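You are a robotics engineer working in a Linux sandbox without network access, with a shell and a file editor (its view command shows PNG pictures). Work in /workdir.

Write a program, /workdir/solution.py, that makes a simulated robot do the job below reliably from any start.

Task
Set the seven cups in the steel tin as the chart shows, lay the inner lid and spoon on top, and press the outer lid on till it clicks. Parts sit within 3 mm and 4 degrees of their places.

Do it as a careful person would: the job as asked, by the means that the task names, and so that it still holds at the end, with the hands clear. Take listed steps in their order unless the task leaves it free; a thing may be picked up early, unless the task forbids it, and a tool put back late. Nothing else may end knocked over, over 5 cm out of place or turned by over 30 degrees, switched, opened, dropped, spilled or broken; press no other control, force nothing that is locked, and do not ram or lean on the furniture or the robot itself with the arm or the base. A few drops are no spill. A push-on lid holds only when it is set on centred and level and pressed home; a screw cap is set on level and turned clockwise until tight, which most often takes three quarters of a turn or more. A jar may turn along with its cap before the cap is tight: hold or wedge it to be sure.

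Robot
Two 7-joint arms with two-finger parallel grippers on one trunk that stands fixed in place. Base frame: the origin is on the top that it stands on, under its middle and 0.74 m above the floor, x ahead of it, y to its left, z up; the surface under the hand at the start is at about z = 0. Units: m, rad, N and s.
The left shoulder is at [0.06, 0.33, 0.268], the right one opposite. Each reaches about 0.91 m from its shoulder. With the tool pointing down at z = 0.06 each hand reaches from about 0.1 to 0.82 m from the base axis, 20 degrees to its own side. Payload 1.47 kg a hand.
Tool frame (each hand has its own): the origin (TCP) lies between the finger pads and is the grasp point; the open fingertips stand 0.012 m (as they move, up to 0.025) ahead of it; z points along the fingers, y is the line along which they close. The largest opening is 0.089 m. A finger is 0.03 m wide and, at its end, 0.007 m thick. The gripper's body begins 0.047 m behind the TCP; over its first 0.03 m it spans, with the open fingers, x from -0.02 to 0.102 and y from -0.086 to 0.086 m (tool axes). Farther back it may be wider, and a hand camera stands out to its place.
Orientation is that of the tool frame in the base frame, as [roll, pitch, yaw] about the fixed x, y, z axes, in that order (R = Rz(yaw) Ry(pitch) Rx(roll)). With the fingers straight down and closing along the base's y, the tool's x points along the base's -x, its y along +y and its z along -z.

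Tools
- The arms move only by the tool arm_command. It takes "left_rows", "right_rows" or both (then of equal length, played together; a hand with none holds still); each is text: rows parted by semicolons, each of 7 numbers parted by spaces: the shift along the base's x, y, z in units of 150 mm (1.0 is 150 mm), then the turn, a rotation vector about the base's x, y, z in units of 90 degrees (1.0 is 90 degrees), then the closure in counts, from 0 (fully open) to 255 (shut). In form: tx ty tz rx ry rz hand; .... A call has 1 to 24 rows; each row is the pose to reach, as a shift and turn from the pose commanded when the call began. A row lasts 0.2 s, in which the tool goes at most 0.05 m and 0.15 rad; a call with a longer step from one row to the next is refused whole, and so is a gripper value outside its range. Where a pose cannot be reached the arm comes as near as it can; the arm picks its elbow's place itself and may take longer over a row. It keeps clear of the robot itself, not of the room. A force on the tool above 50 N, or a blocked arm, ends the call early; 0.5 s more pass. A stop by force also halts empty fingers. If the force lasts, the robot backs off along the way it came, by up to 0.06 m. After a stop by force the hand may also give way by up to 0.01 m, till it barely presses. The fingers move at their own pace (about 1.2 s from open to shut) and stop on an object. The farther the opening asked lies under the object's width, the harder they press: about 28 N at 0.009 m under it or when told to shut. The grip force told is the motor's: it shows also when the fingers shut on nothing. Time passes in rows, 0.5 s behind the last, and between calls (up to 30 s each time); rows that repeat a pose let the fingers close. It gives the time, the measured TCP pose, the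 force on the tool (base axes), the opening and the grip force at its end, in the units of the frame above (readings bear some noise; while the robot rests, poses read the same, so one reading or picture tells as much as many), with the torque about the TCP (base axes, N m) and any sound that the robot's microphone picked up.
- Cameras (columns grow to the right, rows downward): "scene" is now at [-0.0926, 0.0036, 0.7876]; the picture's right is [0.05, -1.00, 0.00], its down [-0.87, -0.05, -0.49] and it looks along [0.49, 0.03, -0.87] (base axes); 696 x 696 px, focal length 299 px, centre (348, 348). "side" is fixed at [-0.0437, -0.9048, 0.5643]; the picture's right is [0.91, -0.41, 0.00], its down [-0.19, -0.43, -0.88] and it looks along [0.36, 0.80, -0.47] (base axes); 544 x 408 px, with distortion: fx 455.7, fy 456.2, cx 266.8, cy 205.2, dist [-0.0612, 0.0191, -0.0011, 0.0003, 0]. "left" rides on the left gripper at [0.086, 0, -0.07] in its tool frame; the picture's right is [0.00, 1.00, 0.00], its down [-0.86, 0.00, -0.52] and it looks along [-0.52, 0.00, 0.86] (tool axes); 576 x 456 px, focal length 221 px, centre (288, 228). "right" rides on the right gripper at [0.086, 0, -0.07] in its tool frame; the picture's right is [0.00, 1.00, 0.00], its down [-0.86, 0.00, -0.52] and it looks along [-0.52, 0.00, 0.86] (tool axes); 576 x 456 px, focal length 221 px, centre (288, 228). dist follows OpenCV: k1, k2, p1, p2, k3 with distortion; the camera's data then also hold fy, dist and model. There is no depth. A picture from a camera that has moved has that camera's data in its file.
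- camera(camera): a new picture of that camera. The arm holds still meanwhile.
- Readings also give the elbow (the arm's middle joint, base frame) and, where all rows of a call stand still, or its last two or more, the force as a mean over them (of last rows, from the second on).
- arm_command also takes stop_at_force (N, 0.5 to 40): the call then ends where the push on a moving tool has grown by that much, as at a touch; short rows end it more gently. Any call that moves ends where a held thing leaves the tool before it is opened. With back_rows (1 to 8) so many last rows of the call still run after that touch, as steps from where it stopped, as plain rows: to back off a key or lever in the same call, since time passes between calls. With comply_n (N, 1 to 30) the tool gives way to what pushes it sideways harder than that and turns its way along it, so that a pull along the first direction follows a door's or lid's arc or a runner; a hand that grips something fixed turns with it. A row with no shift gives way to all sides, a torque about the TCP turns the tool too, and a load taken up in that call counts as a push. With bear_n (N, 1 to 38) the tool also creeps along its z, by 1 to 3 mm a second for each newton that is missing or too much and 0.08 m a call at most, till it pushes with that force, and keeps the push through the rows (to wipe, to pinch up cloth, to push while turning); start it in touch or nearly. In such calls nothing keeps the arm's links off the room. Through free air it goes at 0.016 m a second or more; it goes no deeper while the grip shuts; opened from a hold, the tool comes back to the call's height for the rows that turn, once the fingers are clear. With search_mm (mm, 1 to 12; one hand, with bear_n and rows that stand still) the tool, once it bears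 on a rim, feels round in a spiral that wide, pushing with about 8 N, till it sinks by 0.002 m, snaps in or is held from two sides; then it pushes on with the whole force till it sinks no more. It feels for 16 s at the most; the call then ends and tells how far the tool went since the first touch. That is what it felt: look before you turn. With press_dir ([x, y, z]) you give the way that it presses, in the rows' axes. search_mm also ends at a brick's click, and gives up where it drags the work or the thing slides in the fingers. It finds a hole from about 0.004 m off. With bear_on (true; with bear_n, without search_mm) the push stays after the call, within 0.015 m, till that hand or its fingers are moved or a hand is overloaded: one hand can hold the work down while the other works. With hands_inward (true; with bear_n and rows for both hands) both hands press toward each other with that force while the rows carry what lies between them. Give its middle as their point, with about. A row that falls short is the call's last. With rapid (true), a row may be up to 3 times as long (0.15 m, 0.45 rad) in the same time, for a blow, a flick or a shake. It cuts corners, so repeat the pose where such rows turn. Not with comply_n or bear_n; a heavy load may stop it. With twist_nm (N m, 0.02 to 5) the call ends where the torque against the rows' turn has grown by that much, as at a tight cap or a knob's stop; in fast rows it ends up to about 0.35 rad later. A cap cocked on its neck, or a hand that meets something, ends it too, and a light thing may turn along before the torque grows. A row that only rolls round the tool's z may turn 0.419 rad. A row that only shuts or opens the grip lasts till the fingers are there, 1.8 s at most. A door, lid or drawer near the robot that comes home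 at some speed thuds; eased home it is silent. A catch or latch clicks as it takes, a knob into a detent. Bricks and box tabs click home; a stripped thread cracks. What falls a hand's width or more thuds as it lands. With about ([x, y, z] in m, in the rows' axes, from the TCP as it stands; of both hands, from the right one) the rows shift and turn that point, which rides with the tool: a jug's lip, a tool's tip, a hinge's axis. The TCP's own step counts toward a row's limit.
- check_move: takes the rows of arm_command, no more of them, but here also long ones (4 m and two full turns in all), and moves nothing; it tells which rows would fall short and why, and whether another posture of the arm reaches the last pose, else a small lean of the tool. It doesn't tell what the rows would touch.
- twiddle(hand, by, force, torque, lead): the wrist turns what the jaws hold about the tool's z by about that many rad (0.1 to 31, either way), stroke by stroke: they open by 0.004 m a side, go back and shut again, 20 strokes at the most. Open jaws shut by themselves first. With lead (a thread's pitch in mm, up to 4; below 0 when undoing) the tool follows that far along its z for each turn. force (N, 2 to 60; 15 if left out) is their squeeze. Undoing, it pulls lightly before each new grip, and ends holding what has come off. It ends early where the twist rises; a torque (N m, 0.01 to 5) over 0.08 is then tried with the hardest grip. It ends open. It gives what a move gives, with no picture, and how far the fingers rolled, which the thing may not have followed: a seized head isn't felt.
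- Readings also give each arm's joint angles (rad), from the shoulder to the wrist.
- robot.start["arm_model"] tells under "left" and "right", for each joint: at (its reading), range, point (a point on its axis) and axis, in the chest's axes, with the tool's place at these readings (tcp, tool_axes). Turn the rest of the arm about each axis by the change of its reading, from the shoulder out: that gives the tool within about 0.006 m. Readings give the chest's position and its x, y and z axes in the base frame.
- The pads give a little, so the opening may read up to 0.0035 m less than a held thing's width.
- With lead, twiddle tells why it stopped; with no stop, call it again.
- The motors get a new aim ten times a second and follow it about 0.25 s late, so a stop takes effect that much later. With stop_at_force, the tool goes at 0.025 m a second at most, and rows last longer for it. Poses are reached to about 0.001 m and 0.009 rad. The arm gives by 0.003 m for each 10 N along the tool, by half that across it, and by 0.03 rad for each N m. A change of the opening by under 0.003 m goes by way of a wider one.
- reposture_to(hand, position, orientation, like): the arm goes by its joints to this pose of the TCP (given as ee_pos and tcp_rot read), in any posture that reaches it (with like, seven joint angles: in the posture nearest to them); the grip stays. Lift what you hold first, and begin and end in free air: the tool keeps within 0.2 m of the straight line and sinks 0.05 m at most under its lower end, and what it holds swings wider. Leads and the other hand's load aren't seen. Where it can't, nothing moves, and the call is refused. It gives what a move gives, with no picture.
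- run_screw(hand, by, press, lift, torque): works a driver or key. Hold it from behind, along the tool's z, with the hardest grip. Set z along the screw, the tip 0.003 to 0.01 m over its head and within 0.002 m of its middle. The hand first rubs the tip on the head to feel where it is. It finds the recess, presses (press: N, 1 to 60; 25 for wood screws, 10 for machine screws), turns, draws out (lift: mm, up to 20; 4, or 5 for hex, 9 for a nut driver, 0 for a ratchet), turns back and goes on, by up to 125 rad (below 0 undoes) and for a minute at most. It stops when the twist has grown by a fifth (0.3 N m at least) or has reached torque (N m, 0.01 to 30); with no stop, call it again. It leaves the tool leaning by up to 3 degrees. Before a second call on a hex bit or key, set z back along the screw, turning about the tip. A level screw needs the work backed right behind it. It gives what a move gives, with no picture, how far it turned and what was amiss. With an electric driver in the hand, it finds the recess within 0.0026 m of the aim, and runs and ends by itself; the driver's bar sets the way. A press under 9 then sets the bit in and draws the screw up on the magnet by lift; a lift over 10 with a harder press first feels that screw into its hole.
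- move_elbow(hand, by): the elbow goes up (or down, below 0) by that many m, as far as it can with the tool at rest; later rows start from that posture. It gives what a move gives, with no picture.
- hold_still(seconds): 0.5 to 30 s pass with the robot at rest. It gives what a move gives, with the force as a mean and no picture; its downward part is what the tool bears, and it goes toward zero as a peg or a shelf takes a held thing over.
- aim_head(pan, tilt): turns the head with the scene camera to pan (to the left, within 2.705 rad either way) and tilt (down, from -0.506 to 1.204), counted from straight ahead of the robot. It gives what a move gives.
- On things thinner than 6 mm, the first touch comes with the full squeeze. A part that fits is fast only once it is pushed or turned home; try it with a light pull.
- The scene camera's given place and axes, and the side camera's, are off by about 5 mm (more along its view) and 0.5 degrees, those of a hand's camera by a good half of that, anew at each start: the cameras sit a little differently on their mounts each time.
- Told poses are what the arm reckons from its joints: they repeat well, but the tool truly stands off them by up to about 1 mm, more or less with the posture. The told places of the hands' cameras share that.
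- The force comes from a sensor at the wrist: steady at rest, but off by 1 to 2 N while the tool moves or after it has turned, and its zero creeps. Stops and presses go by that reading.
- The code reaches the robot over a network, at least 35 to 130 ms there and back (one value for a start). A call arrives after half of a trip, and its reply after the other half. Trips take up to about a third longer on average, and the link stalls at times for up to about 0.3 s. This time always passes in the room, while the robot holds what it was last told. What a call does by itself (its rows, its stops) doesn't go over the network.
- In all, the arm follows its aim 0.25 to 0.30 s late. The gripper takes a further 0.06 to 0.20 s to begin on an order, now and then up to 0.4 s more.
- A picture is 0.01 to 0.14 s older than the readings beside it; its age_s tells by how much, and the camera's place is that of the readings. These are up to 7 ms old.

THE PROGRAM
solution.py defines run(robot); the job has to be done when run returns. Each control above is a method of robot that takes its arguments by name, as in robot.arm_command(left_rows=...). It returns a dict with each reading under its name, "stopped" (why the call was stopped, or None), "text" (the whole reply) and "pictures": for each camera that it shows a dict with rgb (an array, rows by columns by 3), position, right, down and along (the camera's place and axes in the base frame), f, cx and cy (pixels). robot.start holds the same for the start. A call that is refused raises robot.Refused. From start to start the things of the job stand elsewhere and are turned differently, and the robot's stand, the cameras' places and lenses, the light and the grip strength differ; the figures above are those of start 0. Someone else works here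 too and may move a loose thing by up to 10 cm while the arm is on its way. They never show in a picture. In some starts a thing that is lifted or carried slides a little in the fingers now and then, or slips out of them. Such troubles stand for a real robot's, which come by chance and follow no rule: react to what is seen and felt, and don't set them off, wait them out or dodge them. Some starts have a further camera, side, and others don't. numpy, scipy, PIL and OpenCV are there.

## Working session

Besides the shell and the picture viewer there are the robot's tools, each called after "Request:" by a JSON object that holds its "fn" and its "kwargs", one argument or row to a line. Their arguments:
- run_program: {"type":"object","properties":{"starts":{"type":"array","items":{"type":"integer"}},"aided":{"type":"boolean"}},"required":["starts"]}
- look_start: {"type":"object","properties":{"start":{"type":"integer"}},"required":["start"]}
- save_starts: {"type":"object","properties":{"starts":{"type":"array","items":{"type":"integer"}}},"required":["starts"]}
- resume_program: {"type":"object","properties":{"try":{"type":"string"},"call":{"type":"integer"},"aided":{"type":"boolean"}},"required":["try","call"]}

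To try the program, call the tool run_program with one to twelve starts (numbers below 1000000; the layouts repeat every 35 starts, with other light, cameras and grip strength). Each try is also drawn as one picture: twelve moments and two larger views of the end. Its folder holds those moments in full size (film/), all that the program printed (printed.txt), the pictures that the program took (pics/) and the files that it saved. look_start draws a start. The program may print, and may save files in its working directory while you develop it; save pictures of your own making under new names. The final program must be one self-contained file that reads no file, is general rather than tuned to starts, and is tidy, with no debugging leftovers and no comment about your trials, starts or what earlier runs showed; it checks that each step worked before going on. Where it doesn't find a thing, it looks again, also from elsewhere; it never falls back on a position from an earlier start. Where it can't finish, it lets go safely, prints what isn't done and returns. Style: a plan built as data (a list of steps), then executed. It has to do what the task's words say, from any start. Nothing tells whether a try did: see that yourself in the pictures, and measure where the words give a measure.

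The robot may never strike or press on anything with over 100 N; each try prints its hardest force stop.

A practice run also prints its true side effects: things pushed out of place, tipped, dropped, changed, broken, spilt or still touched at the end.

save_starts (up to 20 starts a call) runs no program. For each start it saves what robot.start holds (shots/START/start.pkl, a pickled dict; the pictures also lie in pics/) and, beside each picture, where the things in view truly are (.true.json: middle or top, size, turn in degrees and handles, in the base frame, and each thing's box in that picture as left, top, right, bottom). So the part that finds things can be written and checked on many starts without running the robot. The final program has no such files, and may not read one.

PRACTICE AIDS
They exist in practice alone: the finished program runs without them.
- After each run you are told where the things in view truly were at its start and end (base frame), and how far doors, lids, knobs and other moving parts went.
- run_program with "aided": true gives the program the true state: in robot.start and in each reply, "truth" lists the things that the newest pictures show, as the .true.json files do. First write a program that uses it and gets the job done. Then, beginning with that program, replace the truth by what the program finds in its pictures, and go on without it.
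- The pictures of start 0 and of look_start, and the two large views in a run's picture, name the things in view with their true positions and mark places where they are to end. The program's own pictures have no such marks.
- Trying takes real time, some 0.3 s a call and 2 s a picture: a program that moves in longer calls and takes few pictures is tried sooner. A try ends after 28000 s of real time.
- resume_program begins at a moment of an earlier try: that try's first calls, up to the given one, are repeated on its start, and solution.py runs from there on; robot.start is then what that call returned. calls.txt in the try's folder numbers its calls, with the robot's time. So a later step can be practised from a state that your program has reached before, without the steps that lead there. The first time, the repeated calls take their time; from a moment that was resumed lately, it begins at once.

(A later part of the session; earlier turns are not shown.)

View /workdir/runs/003_start19/pics/000_scene.png

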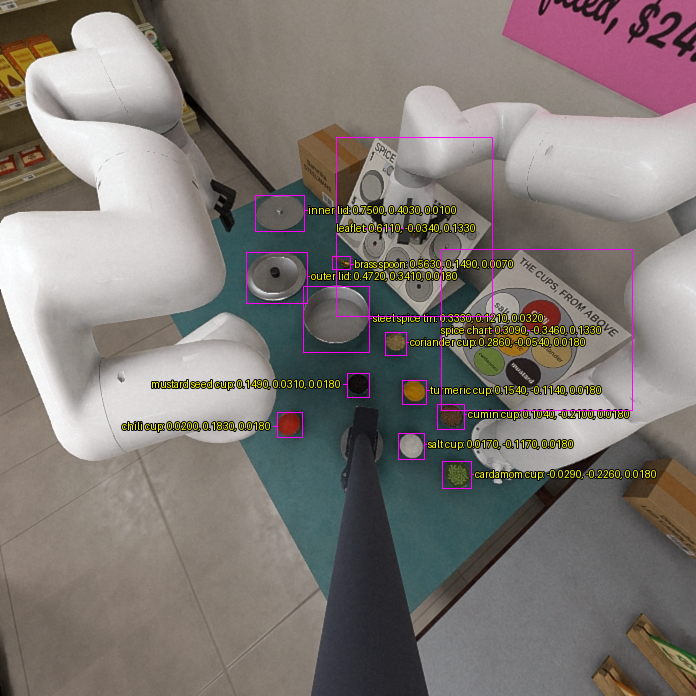

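```bash
cd /workdir; python3 -c "
import cv2,numpy as np
im=cv2.imread('shots/0/pics/000_left.png')[200:400,140:420][::-1,::-1]
a=cv2.resize(im,None,fx=4,fy=4,interpolation=cv2.INTER_CUBIC)
cv2.imwrite('view/a.png',a)
"
```

```text
(no output)
```

View /workdir/view/a.png

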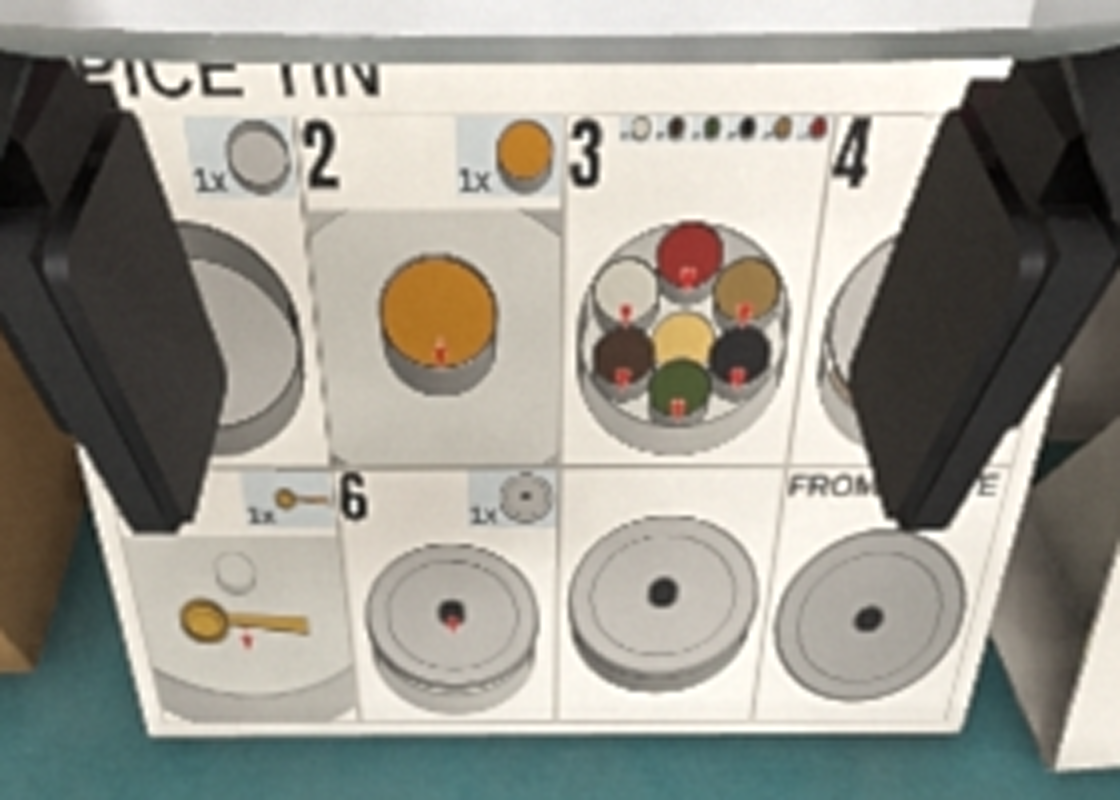

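```bash
cd /workdir; cat > dev/xlib.py <<'E'
import numpy as np, pickle, time
from scipy.spatial.transform import Rotation as Rot
np.set_printoptions(precision=4, suppress=True, linewidth=160)
def down(yaw=0.0):
    return Rot.from_euler('z',yaw).as_matrix()@np.diag([-1.,1,-1])
class X:
    def __init__(s,robot):
        s.r=robot; s.last=robot.start; s.grip={'left':0,'right':0}; s.n=0; s.log=[]
    def pose(s,h):
        return np.array(s.last[h+'_ee_pos']),Rot.from_euler('xyz',s.last[h+'_tcp_rot']).as_matrix()
    def rows(s,h,p,R,step=0.04,astep=0.13,grip=None):
        p0,R0=s.pose(h); d=np.array(p)-p0; w=Rot.from_matrix(R@R0.T).as_rotvec()
        n=max(1,int(np.ceil(max(np.linalg.norm(d)/step,np.linalg.norm(w)/astep))))
        g=s.grip[h] if grip is None else grip
        return n,d,w,g
    def go(s,h,p,R=None,step=0.04,astep=0.13,grip=None,**kw):
        if R is None: R=s.pose(h)[1]
        while True:
            n,d,w,g=s.rows(h,p,R,step,astep,grip); s.grip[h]=g
            m=min(n,24)
            rows=';'.join(' '.join(f'{v:.5f}' for v in [*(d*k/n/.15),*(w*k/n/(np.pi/2))])+f' {g}' for k in range(1,m+1))
            before=s.pose(h)[0]
            s.last=s.r.arm_command(**{h+'_rows':rows},**kw)
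            if s.last['stopped']: print('STOP',s.last['stopped'])
            if n<=24 or s.last['stopped'] or np.linalg.norm(s.pose(h)[0]-before)<1e-3 and np.linalg.norm(d)>0.01: break
        e=s.pose(h)[0]-p
        if np.linalg.norm(e)>0.003: print('short',h,np.array(p),e)
        return s.last
    def hand(s,h,g):
        s.grip[h]=g
        s.last=s.r.arm_command(**{h+'_rows':f'0 0 0 0 0 0 {g}'})
        return s.last
    def shot(s,cam,tag):
        r=s.r.camera(camera=cam); 
        if 'left_ee_pos' in r: s.last=r
        pickle.dump(r,open(f'shot_{tag}.pkl','wb'))
        return r
def thing(r,name):
    for t in r['truth']:
        if t['name']==name: return t
E
cat > dev/e1.py <<'E'
def run(robot):
    x=X(robot); S=robot.start
    print(type(S['truth']), S['truth'] if not isinstance(S['truth'],list) else S['truth'][:2])
    print([m for m in dir(robot) if not m.startswith('_')])
    r=x.go('right',[0.35,-0.45,0.25],down()); print(r['text']); print(list(r), list(r['pictures']))
    # leaflet
    lean=np.radians(30)
    R=Rot.from_euler('y',-(np.pi/2-lean)+0.45).as_matrix()@down()
    r=robot.check_move(left_rows='0.5 0 -0.5 0 -0.3 0 0; 6 0 0 0 0 0 0'); print(r)
    x.go('left',[0.45,0.055,0.25],R); r=x.shot('left','leaf0'); print(r['text'],list(r))
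    for i,(y,zz) in enumerate([(0.21,0.0),(0.105,0.0),(0,0),(-0.1,0),(-0.1,1),(0.0,1),(0.105,1),(0.21,1)]):
        p=np.array([0.53,y,0.14]) if zz==0 else np.array([0.595,y,0.255])
        x.go('left',p,R); x.shot('left',f'leaf{i+1}')
    x.go('left',[0.4,0.15,0.25],down())
    for n,(px,py) in dict(spoon=(0.403,0.152),inner=(0.405,0.454),outer=(0.233,0.213)).items():
        x.go('left',[px+0.05,py,0.15],down()); x.shot('left',n+'_a')
        x.go('left',[px+0.02,py,0.07],down()); x.shot('left',n+'_b')
        x.go('left',[px+0.02,py,0.15],down())
    x.go('left',[0.35,0.35,0.25],down())
    for n,(px,py) in dict(turm=(0.383,-0.373),card=(0.252,-0.282),tin=(0.206,-0.064)).items():
        x.go('right',[px+0.05,py,0.15],down()); x.shot('right',n+'_a')
        x.go('right',[px+0.0,py,0.09 if n=='tin' else 0.065],down()); x.shot('right',n+'_b')
        x.go('right',[px+0.0,py,0.15],down())
    x.shot('side','side'); x.shot('scene','scene')
E
cat dev/xlib.py dev/e1.py > solution.py
```

```text
(no output)
```

Request:
{"fn": "run_program", "kwargs": {
  "starts": [0],
  "aided": true
}}

```text
start 0: the program ran to its end; ended at 46 s after 54 calls; force stops 0; side effects: none; picture: runs/004_start0/film.png
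truly, at the start (base frame, m): steel spice tin middle [0.206, -0.064, 0.032], turned -94.0 degrees; turmeric cup middle [0.383, -0.373, 0.018], turned 72.0 degrees; chili cup middle [0.27, -0.463, 0.018], turned 83.0 degrees; coriander cup middle [0.387, -0.115, 0.018], turned -74.0 degrees; mustard seed cup middle [0.395, -0.282, 0.018], turned -111.0 degrees; cardamom cup middle [0.252, -0.282, 0.018], turned -81.0 degrees; cumin cup middle [0.391, -0.485, 0.018], turned 17.0 degrees; salt cup middle [0.126, -0.221, 0.018], turned -51.0 degrees; inner lid middle [0.405, 0.454, 0.01], turned -62.0 degrees; brass spoon middle [0.403, 0.152, 0.007], turned -80.0 degrees; outer lid middle [0.233, 0.213, 0.018], turned -88.0 degrees; spice chart middle [0.596, -0.324, 0.133], turned -85.0 degrees; leaflet middle [0.609, 0.055, 0.133], turned -90.0 degrees
truly, at the end (base frame, m): steel spice tin middle [0.206, -0.064, 0.032], turned -94.0 degrees; turmeric cup middle [0.383, -0.373, 0.018], turned 72.0 degrees; chili cup middle [0.27, -0.463, 0.018], turned 83.0 degrees; coriander cup middle [0.387, -0.115, 0.018], turned -74.0 degrees; mustard seed cup middle [0.395, -0.282, 0.018], turned -111.0 degrees; cardamom cup middle [0.252, -0.282, 0.018], turned -81.0 degrees; cumin cup middle [0.391, -0.485, 0.018], turned 17.0 degrees; salt cup middle [0.126, -0.221, 0.018], turned -51.0 degrees; inner lid middle [0.405, 0.454, 0.01], turned -62.0 degrees; brass spoon middle [0.403, 0.152, 0.007], turned -80.0 degrees; outer lid middle [0.233, 0.213, 0.018], turned -88.0 degrees; steelware carton middle [0.63, 0.445, 0.08], turned -88.0 degrees; leaflet middle [0.609, 0.055, 0.133], turned -90.0 degrees; spice chart middle [0.596, -0.324, 0.133], turned -85.0 degrees
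{'stopped': None, 'text': 'left hand would fall short: row 2 (row 2: the arm is stretched; short by 0.529 m and 0.297 rad; no clear posture reaches the last pose from here)', 'left hand would fall short': 'row 2 (row 2: the arm is stretched; short by 0.529 m and 0.297 rad; no clear posture reaches the last pose from here)', 'truth': [{'name': 'steel spice tin', 'centre': [0.206, -0.064, 0.032], 'size': [0.185, 0.185, 0.063], 'yaw': -94.0, 'tilt': 0, 'foot_top_z': [0.0, 0.063]}, {'name': 'turmeric cup', 'centre': [0.383, -0.373, 0.018], 'size': [0.057, 0.057, 0.036], 'yaw': 72.0, 'tilt': 0, 'foot_top_z': [0.0, 0.036]}, {'name': 'chili cup', 'centre': [0.27, -0.463, 0.018], 'size': [0.057, 0.057, 0.036], 'yaw': 83.0, 'tilt': 0, 'foot_top_z': [0.0, 0.036]}, {'name': 'coriander cup', 'centre': [0.387, -0.115, 0.018], 'size': [0.057, 0.057, 0.036], 'yaw': -74.0, 'tilt': 0, 'foot_top_z': [0.0, 0.036]}, {'name': 'mustard seed cup', 'centre': [0.395, -0.282, 0.018], 'size': [0.057, 0.057, 0.036], 'yaw': -111.0, 'tilt': 0, 'foot_top_z': [0.0, 0.036]}, {'name': 'cardamom cup', 'centre': [0.252, -0.282, 0.018], 'size': [0.057, 0.057, 0.036], 'yaw': -81.0, 'tilt': 0, 'foot_top_z': [0.0, 0.036]}, {'name': 'cumin cup', 'centre': [0.391, -0.485, 0.018], 'size': [0.057, 0.057, 0.036], 'yaw': 17.0, 'tilt': 0, 'foot_top_z': [0.0, 0.036]}, {'name': 'salt cup', 'centre': [0.126, -0.221, 0.018], 'size': [0.057, 0.057, 0.036], 'yaw': -51.0, 'tilt': 0, 'foot_top_z': [0.0, 0.036]}, {'name': 'inner lid', 'centre': [0.405, 0.454, 0.01], 'size': [0.175, 0.175, 0.019], 'yaw': -62.0, 'tilt': 0, 'foot_top_z': [0.0, 0.019]}, {'name': 'brass spoon', 'centre': [0.403, 0.152, 0.007], 'size': [0.072, 0.027, 0.013], 'yaw': -80.0, 'tilt': 0, 'foot_top_z': [0.0, 0.013]}, {'name': 'outer lid', 'centre': [0.233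, 0.213, 0.018], 'size': [0.194, 0.194, 0.035], 'yaw': -88.0, 'tilt': 0, 'foot_top_z': [0.0, 0.035]}, {'name': 'spice chart', 'centre': [0.596, -0.324, 0.133], 'size': [0.27, 0.193, 0.265], 'yaw': -85.0, 'tilt': 0, 'foot_top_z': [0.0, 0.265]}, {'name': 'leaflet', 'centre': [0.609, 0.055, 0.133], 'size': [0.42, 0.193, 0.265], 'yaw': -90.0, 'tilt': 0, 'foot_top_z': [0.0, 0.265]}], 'pictures': {}}
taken ['stopped', 'text', 'taken', 'truth', 'pictures']
short right [ 0.252 -0.282  0.065] [ 0.0058 -0.0004  0.0097]
short right [ 0.256 -0.064  0.15 ] [-0.0005 -0.0437 -0.0011]
short right [ 0.206 -0.064  0.09 ] [ 0.0484 -0.043   0.0591]
short right [ 0.206 -0.064  0.15 ] [ 0.0484 -0.043  -0.0009]
```

```bash
cd /workdir; ls runs/004_start0 runs/004_start0/pics | head -100 | tr '\n' ' '; echo; cut -c1-600 runs/004_start0/printed.txt | head -60; cut -c1-200 runs/004_start0/calls.txt | tail -22
```

```text
runs/004_start0: calls.txt film film.png pics printed.txt shot_card_a.pkl shot_card_b.pkl shot_inner_a.pkl shot_inner_b.pkl shot_leaf0.pkl shot_leaf1.pkl shot_leaf2.pkl shot_leaf3.pkl shot_leaf4.pkl shot_leaf5.pkl shot_leaf6.pkl shot_leaf7.pkl shot_leaf8.pkl shot_outer_a.pkl shot_outer_b.pkl shot_scene.pkl shot_side.pkl shot_spoon_a.pkl shot_spoon_b.pkl shot_tin_a.pkl shot_tin_b.pkl shot_turm_a.pkl shot_turm_b.pkl solution.py  runs/004_start0/pics: 000_left.json 000_left.png 000_right.json 000_right.png 000_scene.json 000_scene.png 000_side.json 000_side.png 004_left.json 004_left.png 007_left.json 007_left.png 009_left.json 009_left.png 011_left.json 011_left.png 013_left.json 013_left.png 016_left.json 016_left.png 018_left.json 018_left.png 020_left.json 020_left.png 022_left.json 022_left.png 026_left.json 026_left.png 028_left.json 028_left.png 032_left.json 032_left.png 034_left.json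 034_left.png 038_left.json 038_left.png 040_left.json 040_left.png 045_right.json 045_right.png 047_right.json 047_right.png 050_right.json 050_right.png 053_right.json 053_right.png 056_right.json 056_right.png 058_right.json 058_right.png 060_side.json 060_side.png 061_scene.json 061_scene.png 
<class 'list'> [{'name': 'steel spice tin', 'centre': [0.206, -0.064, 0.032], 'size': [0.185, 0.185, 0.063], 'yaw': -94.0, 'tilt': 0, 'foot_top_z': [0.0, 0.063]}, {'name': 'turmeric cup', 'centre': [0.383, -0.373, 0.018], 'size': [0.057, 0.057, 0.036], 'yaw': 72.0, 'tilt': 0, 'foot_top_z': [0.0, 0.036]}]
['Refused', 'start']
time_s: 1.4
left_ee_pos: [0.3854, 0.069, 0.3345]
left_tcp_rot: [3.141, 0.0, 3.141]
left_wrist_force: [-0.1, 0.0, 0.0]
left_wrist_torque: [-0.01, -0.03, 0.0]
left_gripper_width: 0.0888
left_gripper_force: 0.1
left_joint angles: [0.698, -0.209, -0.019, 1.958, -0.003, 1.393, -2.461]
left_elbow: [0.053, 0.3368, 0.566]
right_ee_pos: [0.3489, -0.4507, 0.2498]
right_tcp_rot: [3.14, -0.002, -3.138]
right_wrist_force: [0.0, 0.1, -0.1]
right_wrist_torque: [-0.02, 0.01, 0.0]
right_gripper_width: 0.0888
right_gripper_force: 0.1
right_joint angles: [-1.012, -0.646, 0.504, 2.473, 0.311, 1.269, 2.445]
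right_elbow: [0.0072, -0.1979, 0.53]
right joints allow a turn about the tool's z of: [1.571, -6.283]
chest position: [-0.0, -0.0, 0.268]
chest axes: [[1.0, 0.0, 0.0], [0.0, 1.0, 0.0], [0.0, 0.0, 1.0]]
head pan, tilt: [0.054, 1.061]
['stopped', 'text', 'time_s', 'left_ee_pos', 'left_tcp_rot', 'left_wrist_force', 'left_wrist_torque', 'left_gripper_width', 'left_gripper_force', 'left_joint angles', 'left_elbow', 'right_ee_pos', 'right_tcp_rot', 'right_wrist_force', 'right_wrist_torque', 'right_gripper_width', 'right_gripper_force', 'right_joint angles', 'right_elbow', "right joints allow a turn about the tool's z of", 'chest position', 'chest axes', 'head pan, tilt', 'truth', 'pictures'] []
{'stopped': None, 'text': 'left hand would fall short: row 2 (row 2: the arm is stretched; short by 0.529 m and 0.297 rad; no clear posture reaches the last pose from here)', 'left hand would fall short': 'row 2 (row 2: the arm is stretched; short by 0.529 m and 0.297 rad; no clear posture reaches the last pose from here)', 'truth': [{'name': 'steel spice tin', 'centre': [0.206, -0.064, 0.032], 'size': [0.185, 0.185, 0.063], 'yaw': -94.0, 'tilt': 0, 'foot_top_z': [0.0, 0.063]}, {'name': 'turmeric cup', 'centre': [0.383, -0.373, 0.018], 'size': [0.057, 0.057, 0.036], 'yaw': 72.0, 'tilt': 0, 'fo
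taken ['stopped', 'text', 'taken', 'truth', 'pictures']
short right [ 0.252 -0.282  0.065] [ 0.0058 -0.0004  0.0097]
short right [ 0.256 -0.064  0.15 ] [-0.0005 -0.0437 -0.0011]
short right [ 0.206 -0.064  0.09 ] [ 0.0484 -0.043   0.0591]
short right [ 0.206 -0.064  0.15 ] [ 0.0484 -0.043  -0.0009]
33 28.6 s camera
34 29.8 s arm_command
35 29.9 s camera
36 30.9 s arm_command
37 32.6 s arm_command
38 34.7 s arm_command
39 34.8 s camera
40 36.8 s arm_command
41 36.8 s camera
42 38.0 s arm_command
43 39.4 s arm_command
44 39.5 s camera
45 41.1 s arm_command
46 41.2 s camera
47 42.2 s arm_command
48 43.8 s arm_command
49 43.9 s camera
50 44.7 s arm_command
51 44.7 s camera
52 45.5 s arm_command
53 45.6 s camera
54 45.7 s camera
```

View /workdir/runs/004_start0/film.png

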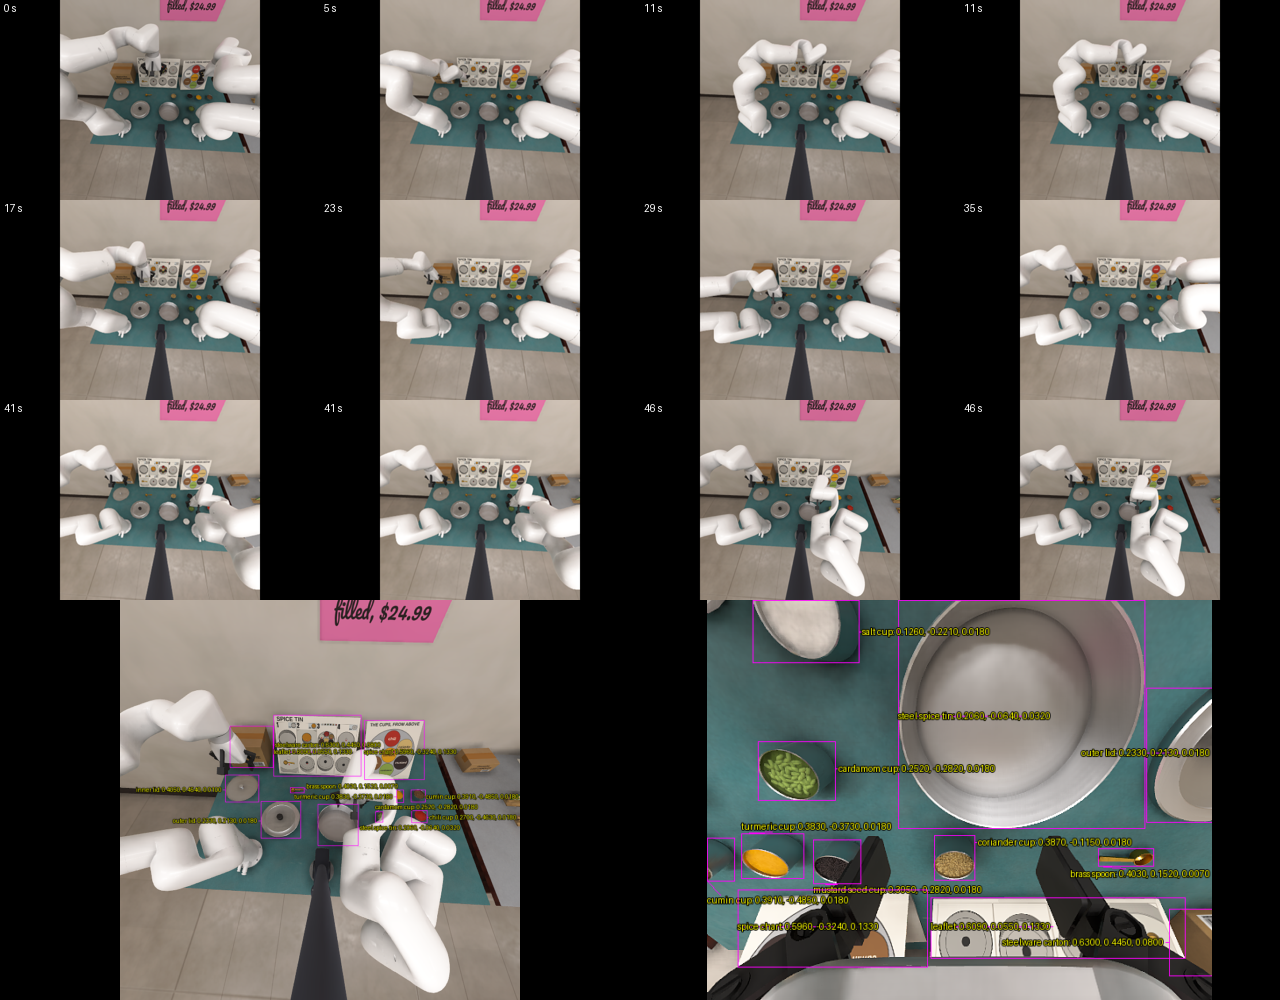

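```bash
cd /workdir; cat > dev/mont.py <<'E'
import sys,cv2,numpy as np
def mont(ims,out,cols=3,scale=1):
    ims=[cv2.imread(i) if isinstance(i,str) else i for i in ims]
    h=max(i.shape[0] for i in ims); w=max(i.shape[1] for i in ims)
    ims=[cv2.copyMakeBorder(i,0,h-i.shape[0],0,w-i.shape[1],0) for i in ims]
    while len(ims)%cols: ims.append(ims[0]*0)
    m=np.vstack([np.hstack(ims[j:j+cols]) for j in range(0,len(ims),cols)])
    if scale!=1: m=cv2.resize(m,None,fx=scale,fy=scale,interpolation=cv2.INTER_CUBIC if scale>1 else cv2.INTER_AREA)
    cv2.imwrite(out,m)
if __name__=='__main__': mont(sys.argv[4:],sys.argv[1],int(sys.argv[2]),float(sys.argv[3]))
E
cd runs/004_start0/pics; python3 -c "
import sys; sys.path.insert(0,'/workdir/dev')
from mont import *
mont([cv2.imread(f'{n:03d}_left.png')[::-1,::-1] for n in (4,7,9,11,13,16,18,20,22)],'/workdir/view/a.png',3)
mont([f'{n:03d}_left.png' for n in (26,28,32,34,38,40)]+[f'{n:03d}_right.png' for n in (45,47,53)],'/workdir/view/b.png',3)
"
```

```text
(no output)
```

View /workdir/view/a.png

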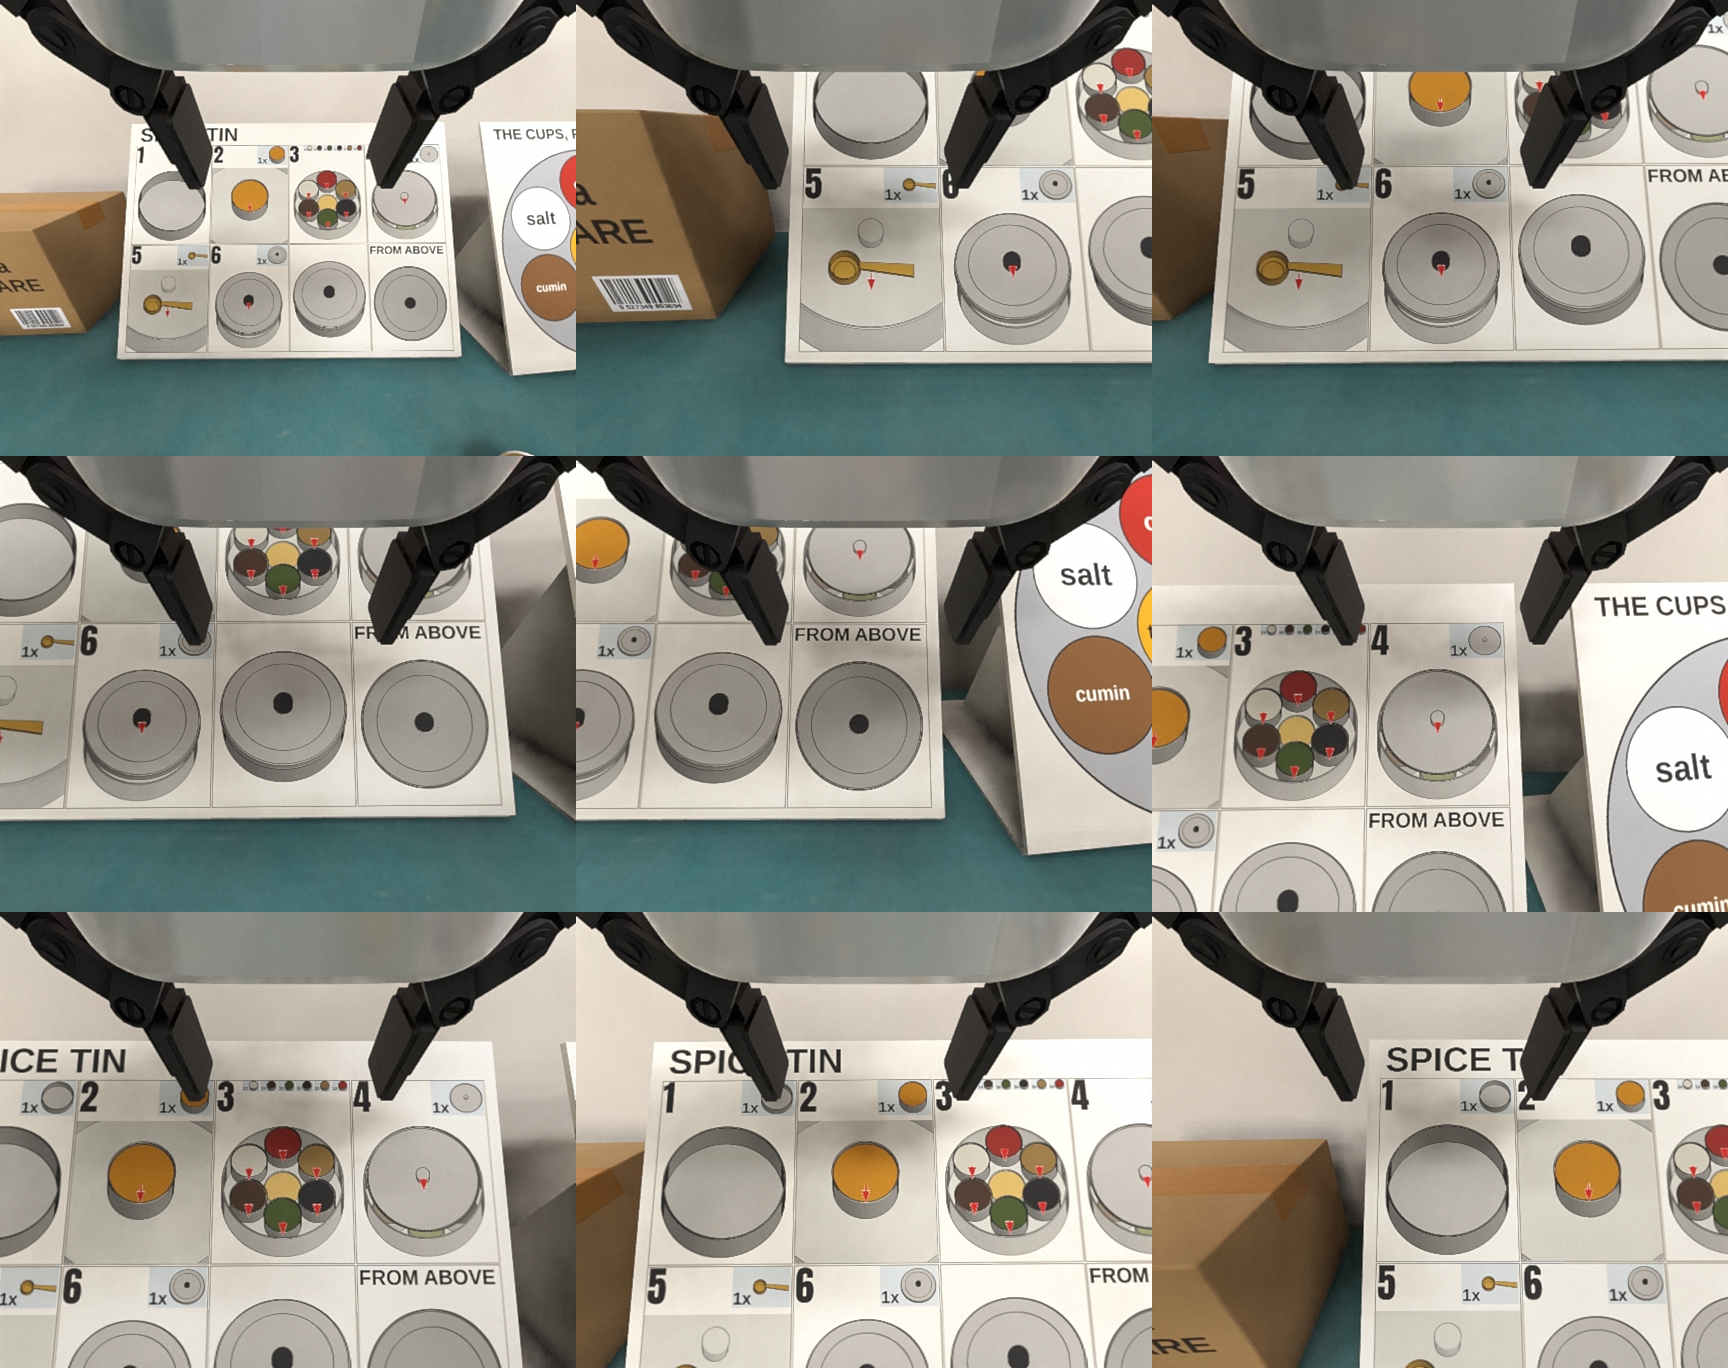

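View /workdir/view/b.png

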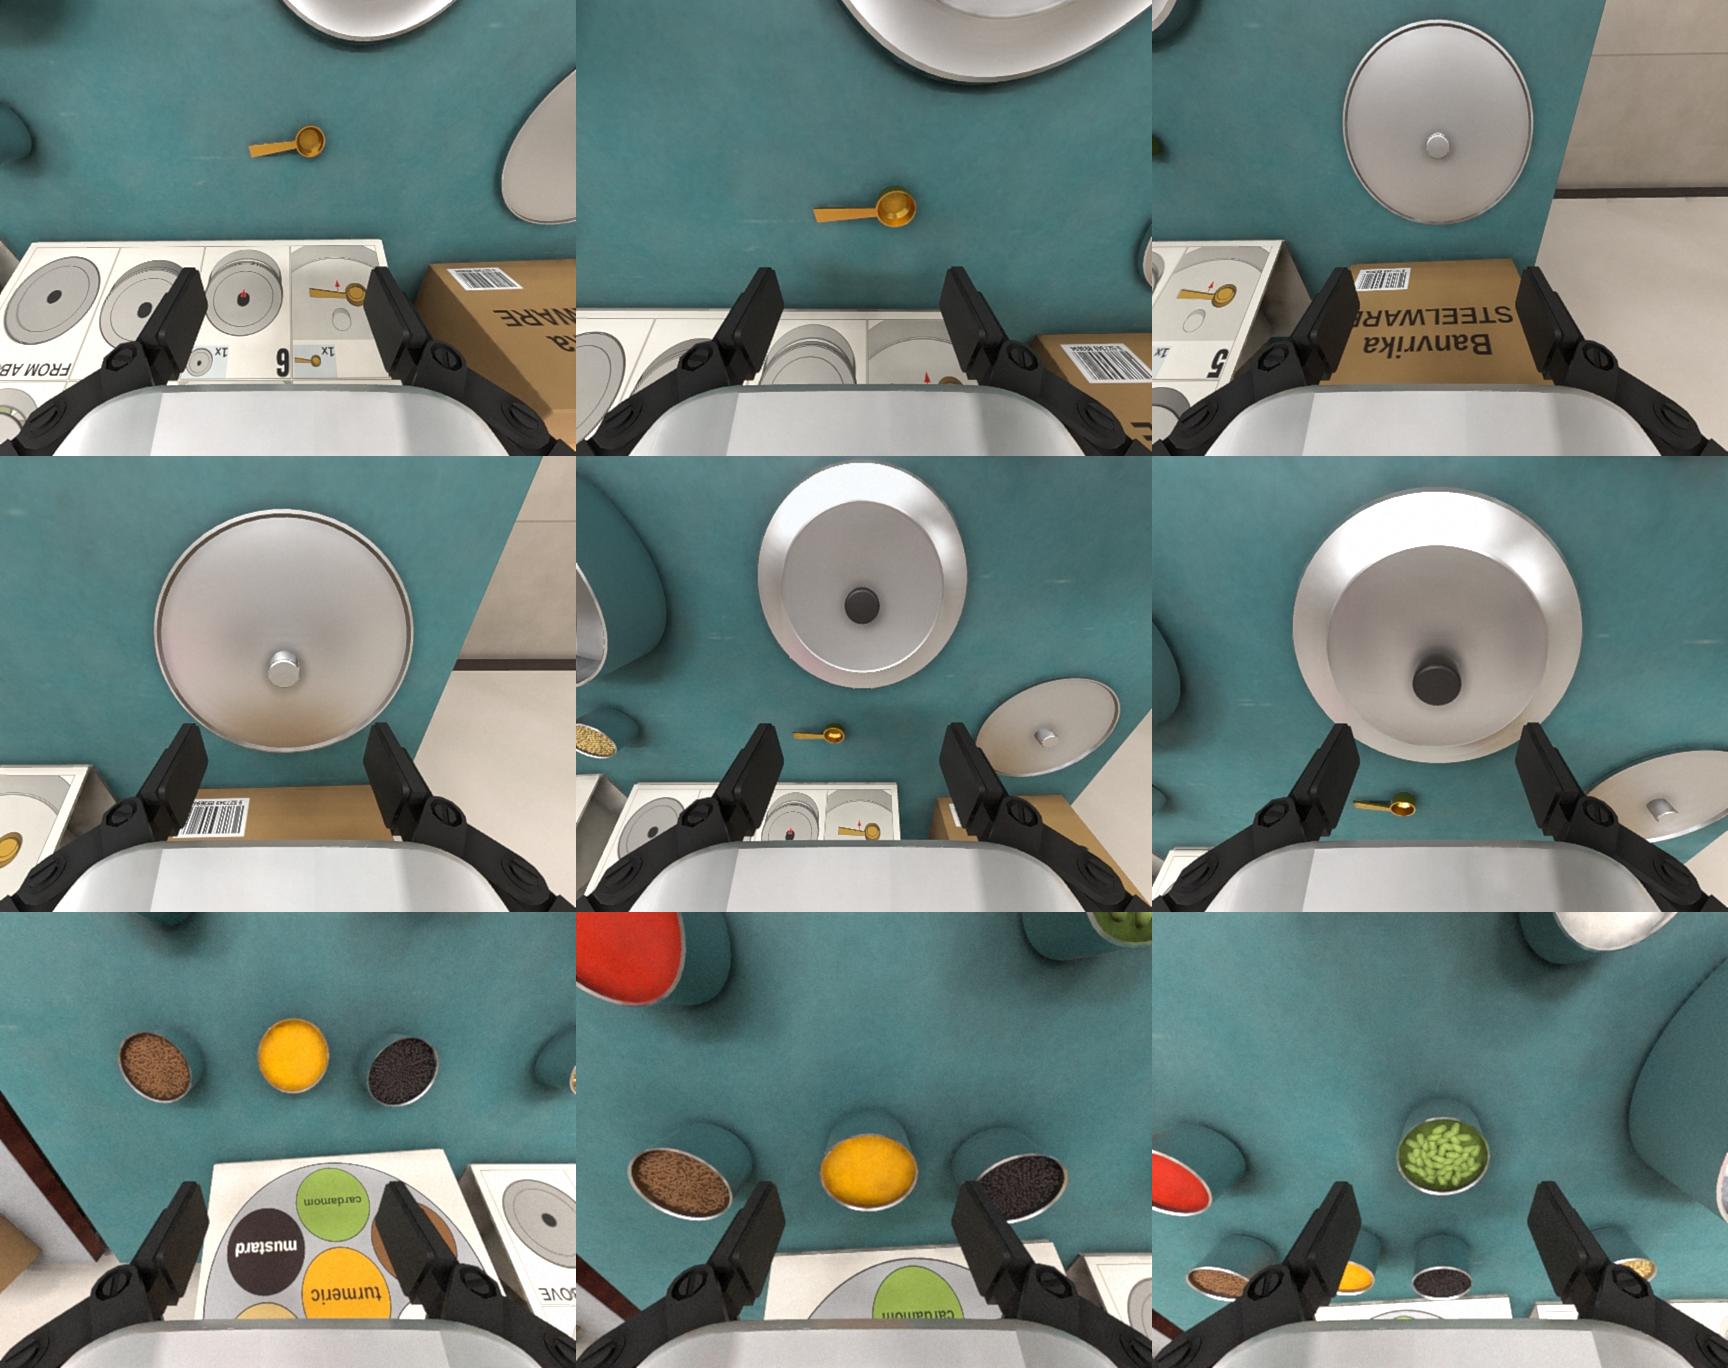

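```bash
cd /workdir/runs/004_start0/pics; python3 -c "
import sys; sys.path.insert(0,'/workdir/dev')
from mont import *
def z(n,x,y,w,h,f,flip=False):
    im=cv2.imread(n)
    if flip: im=im[::-1,::-1]
    return cv2.resize(im[y:y+h,x:x+w],None,fx=f,fy=f,interpolation=cv2.INTER_CUBIC)
mont([z('007_left.png',215,165,170,195,4,1),z('016_left.png',70,165,170,195,4,1),z('047_right.png',235,170,113,130,6),z('028_left.png',230,150,113,130,6),z('053_right.png',235,170,113,130,6),z('034_left.png',230,170,113,130,6)],'/workdir/view/a.png',3)
"
```

```text
(no output)
```

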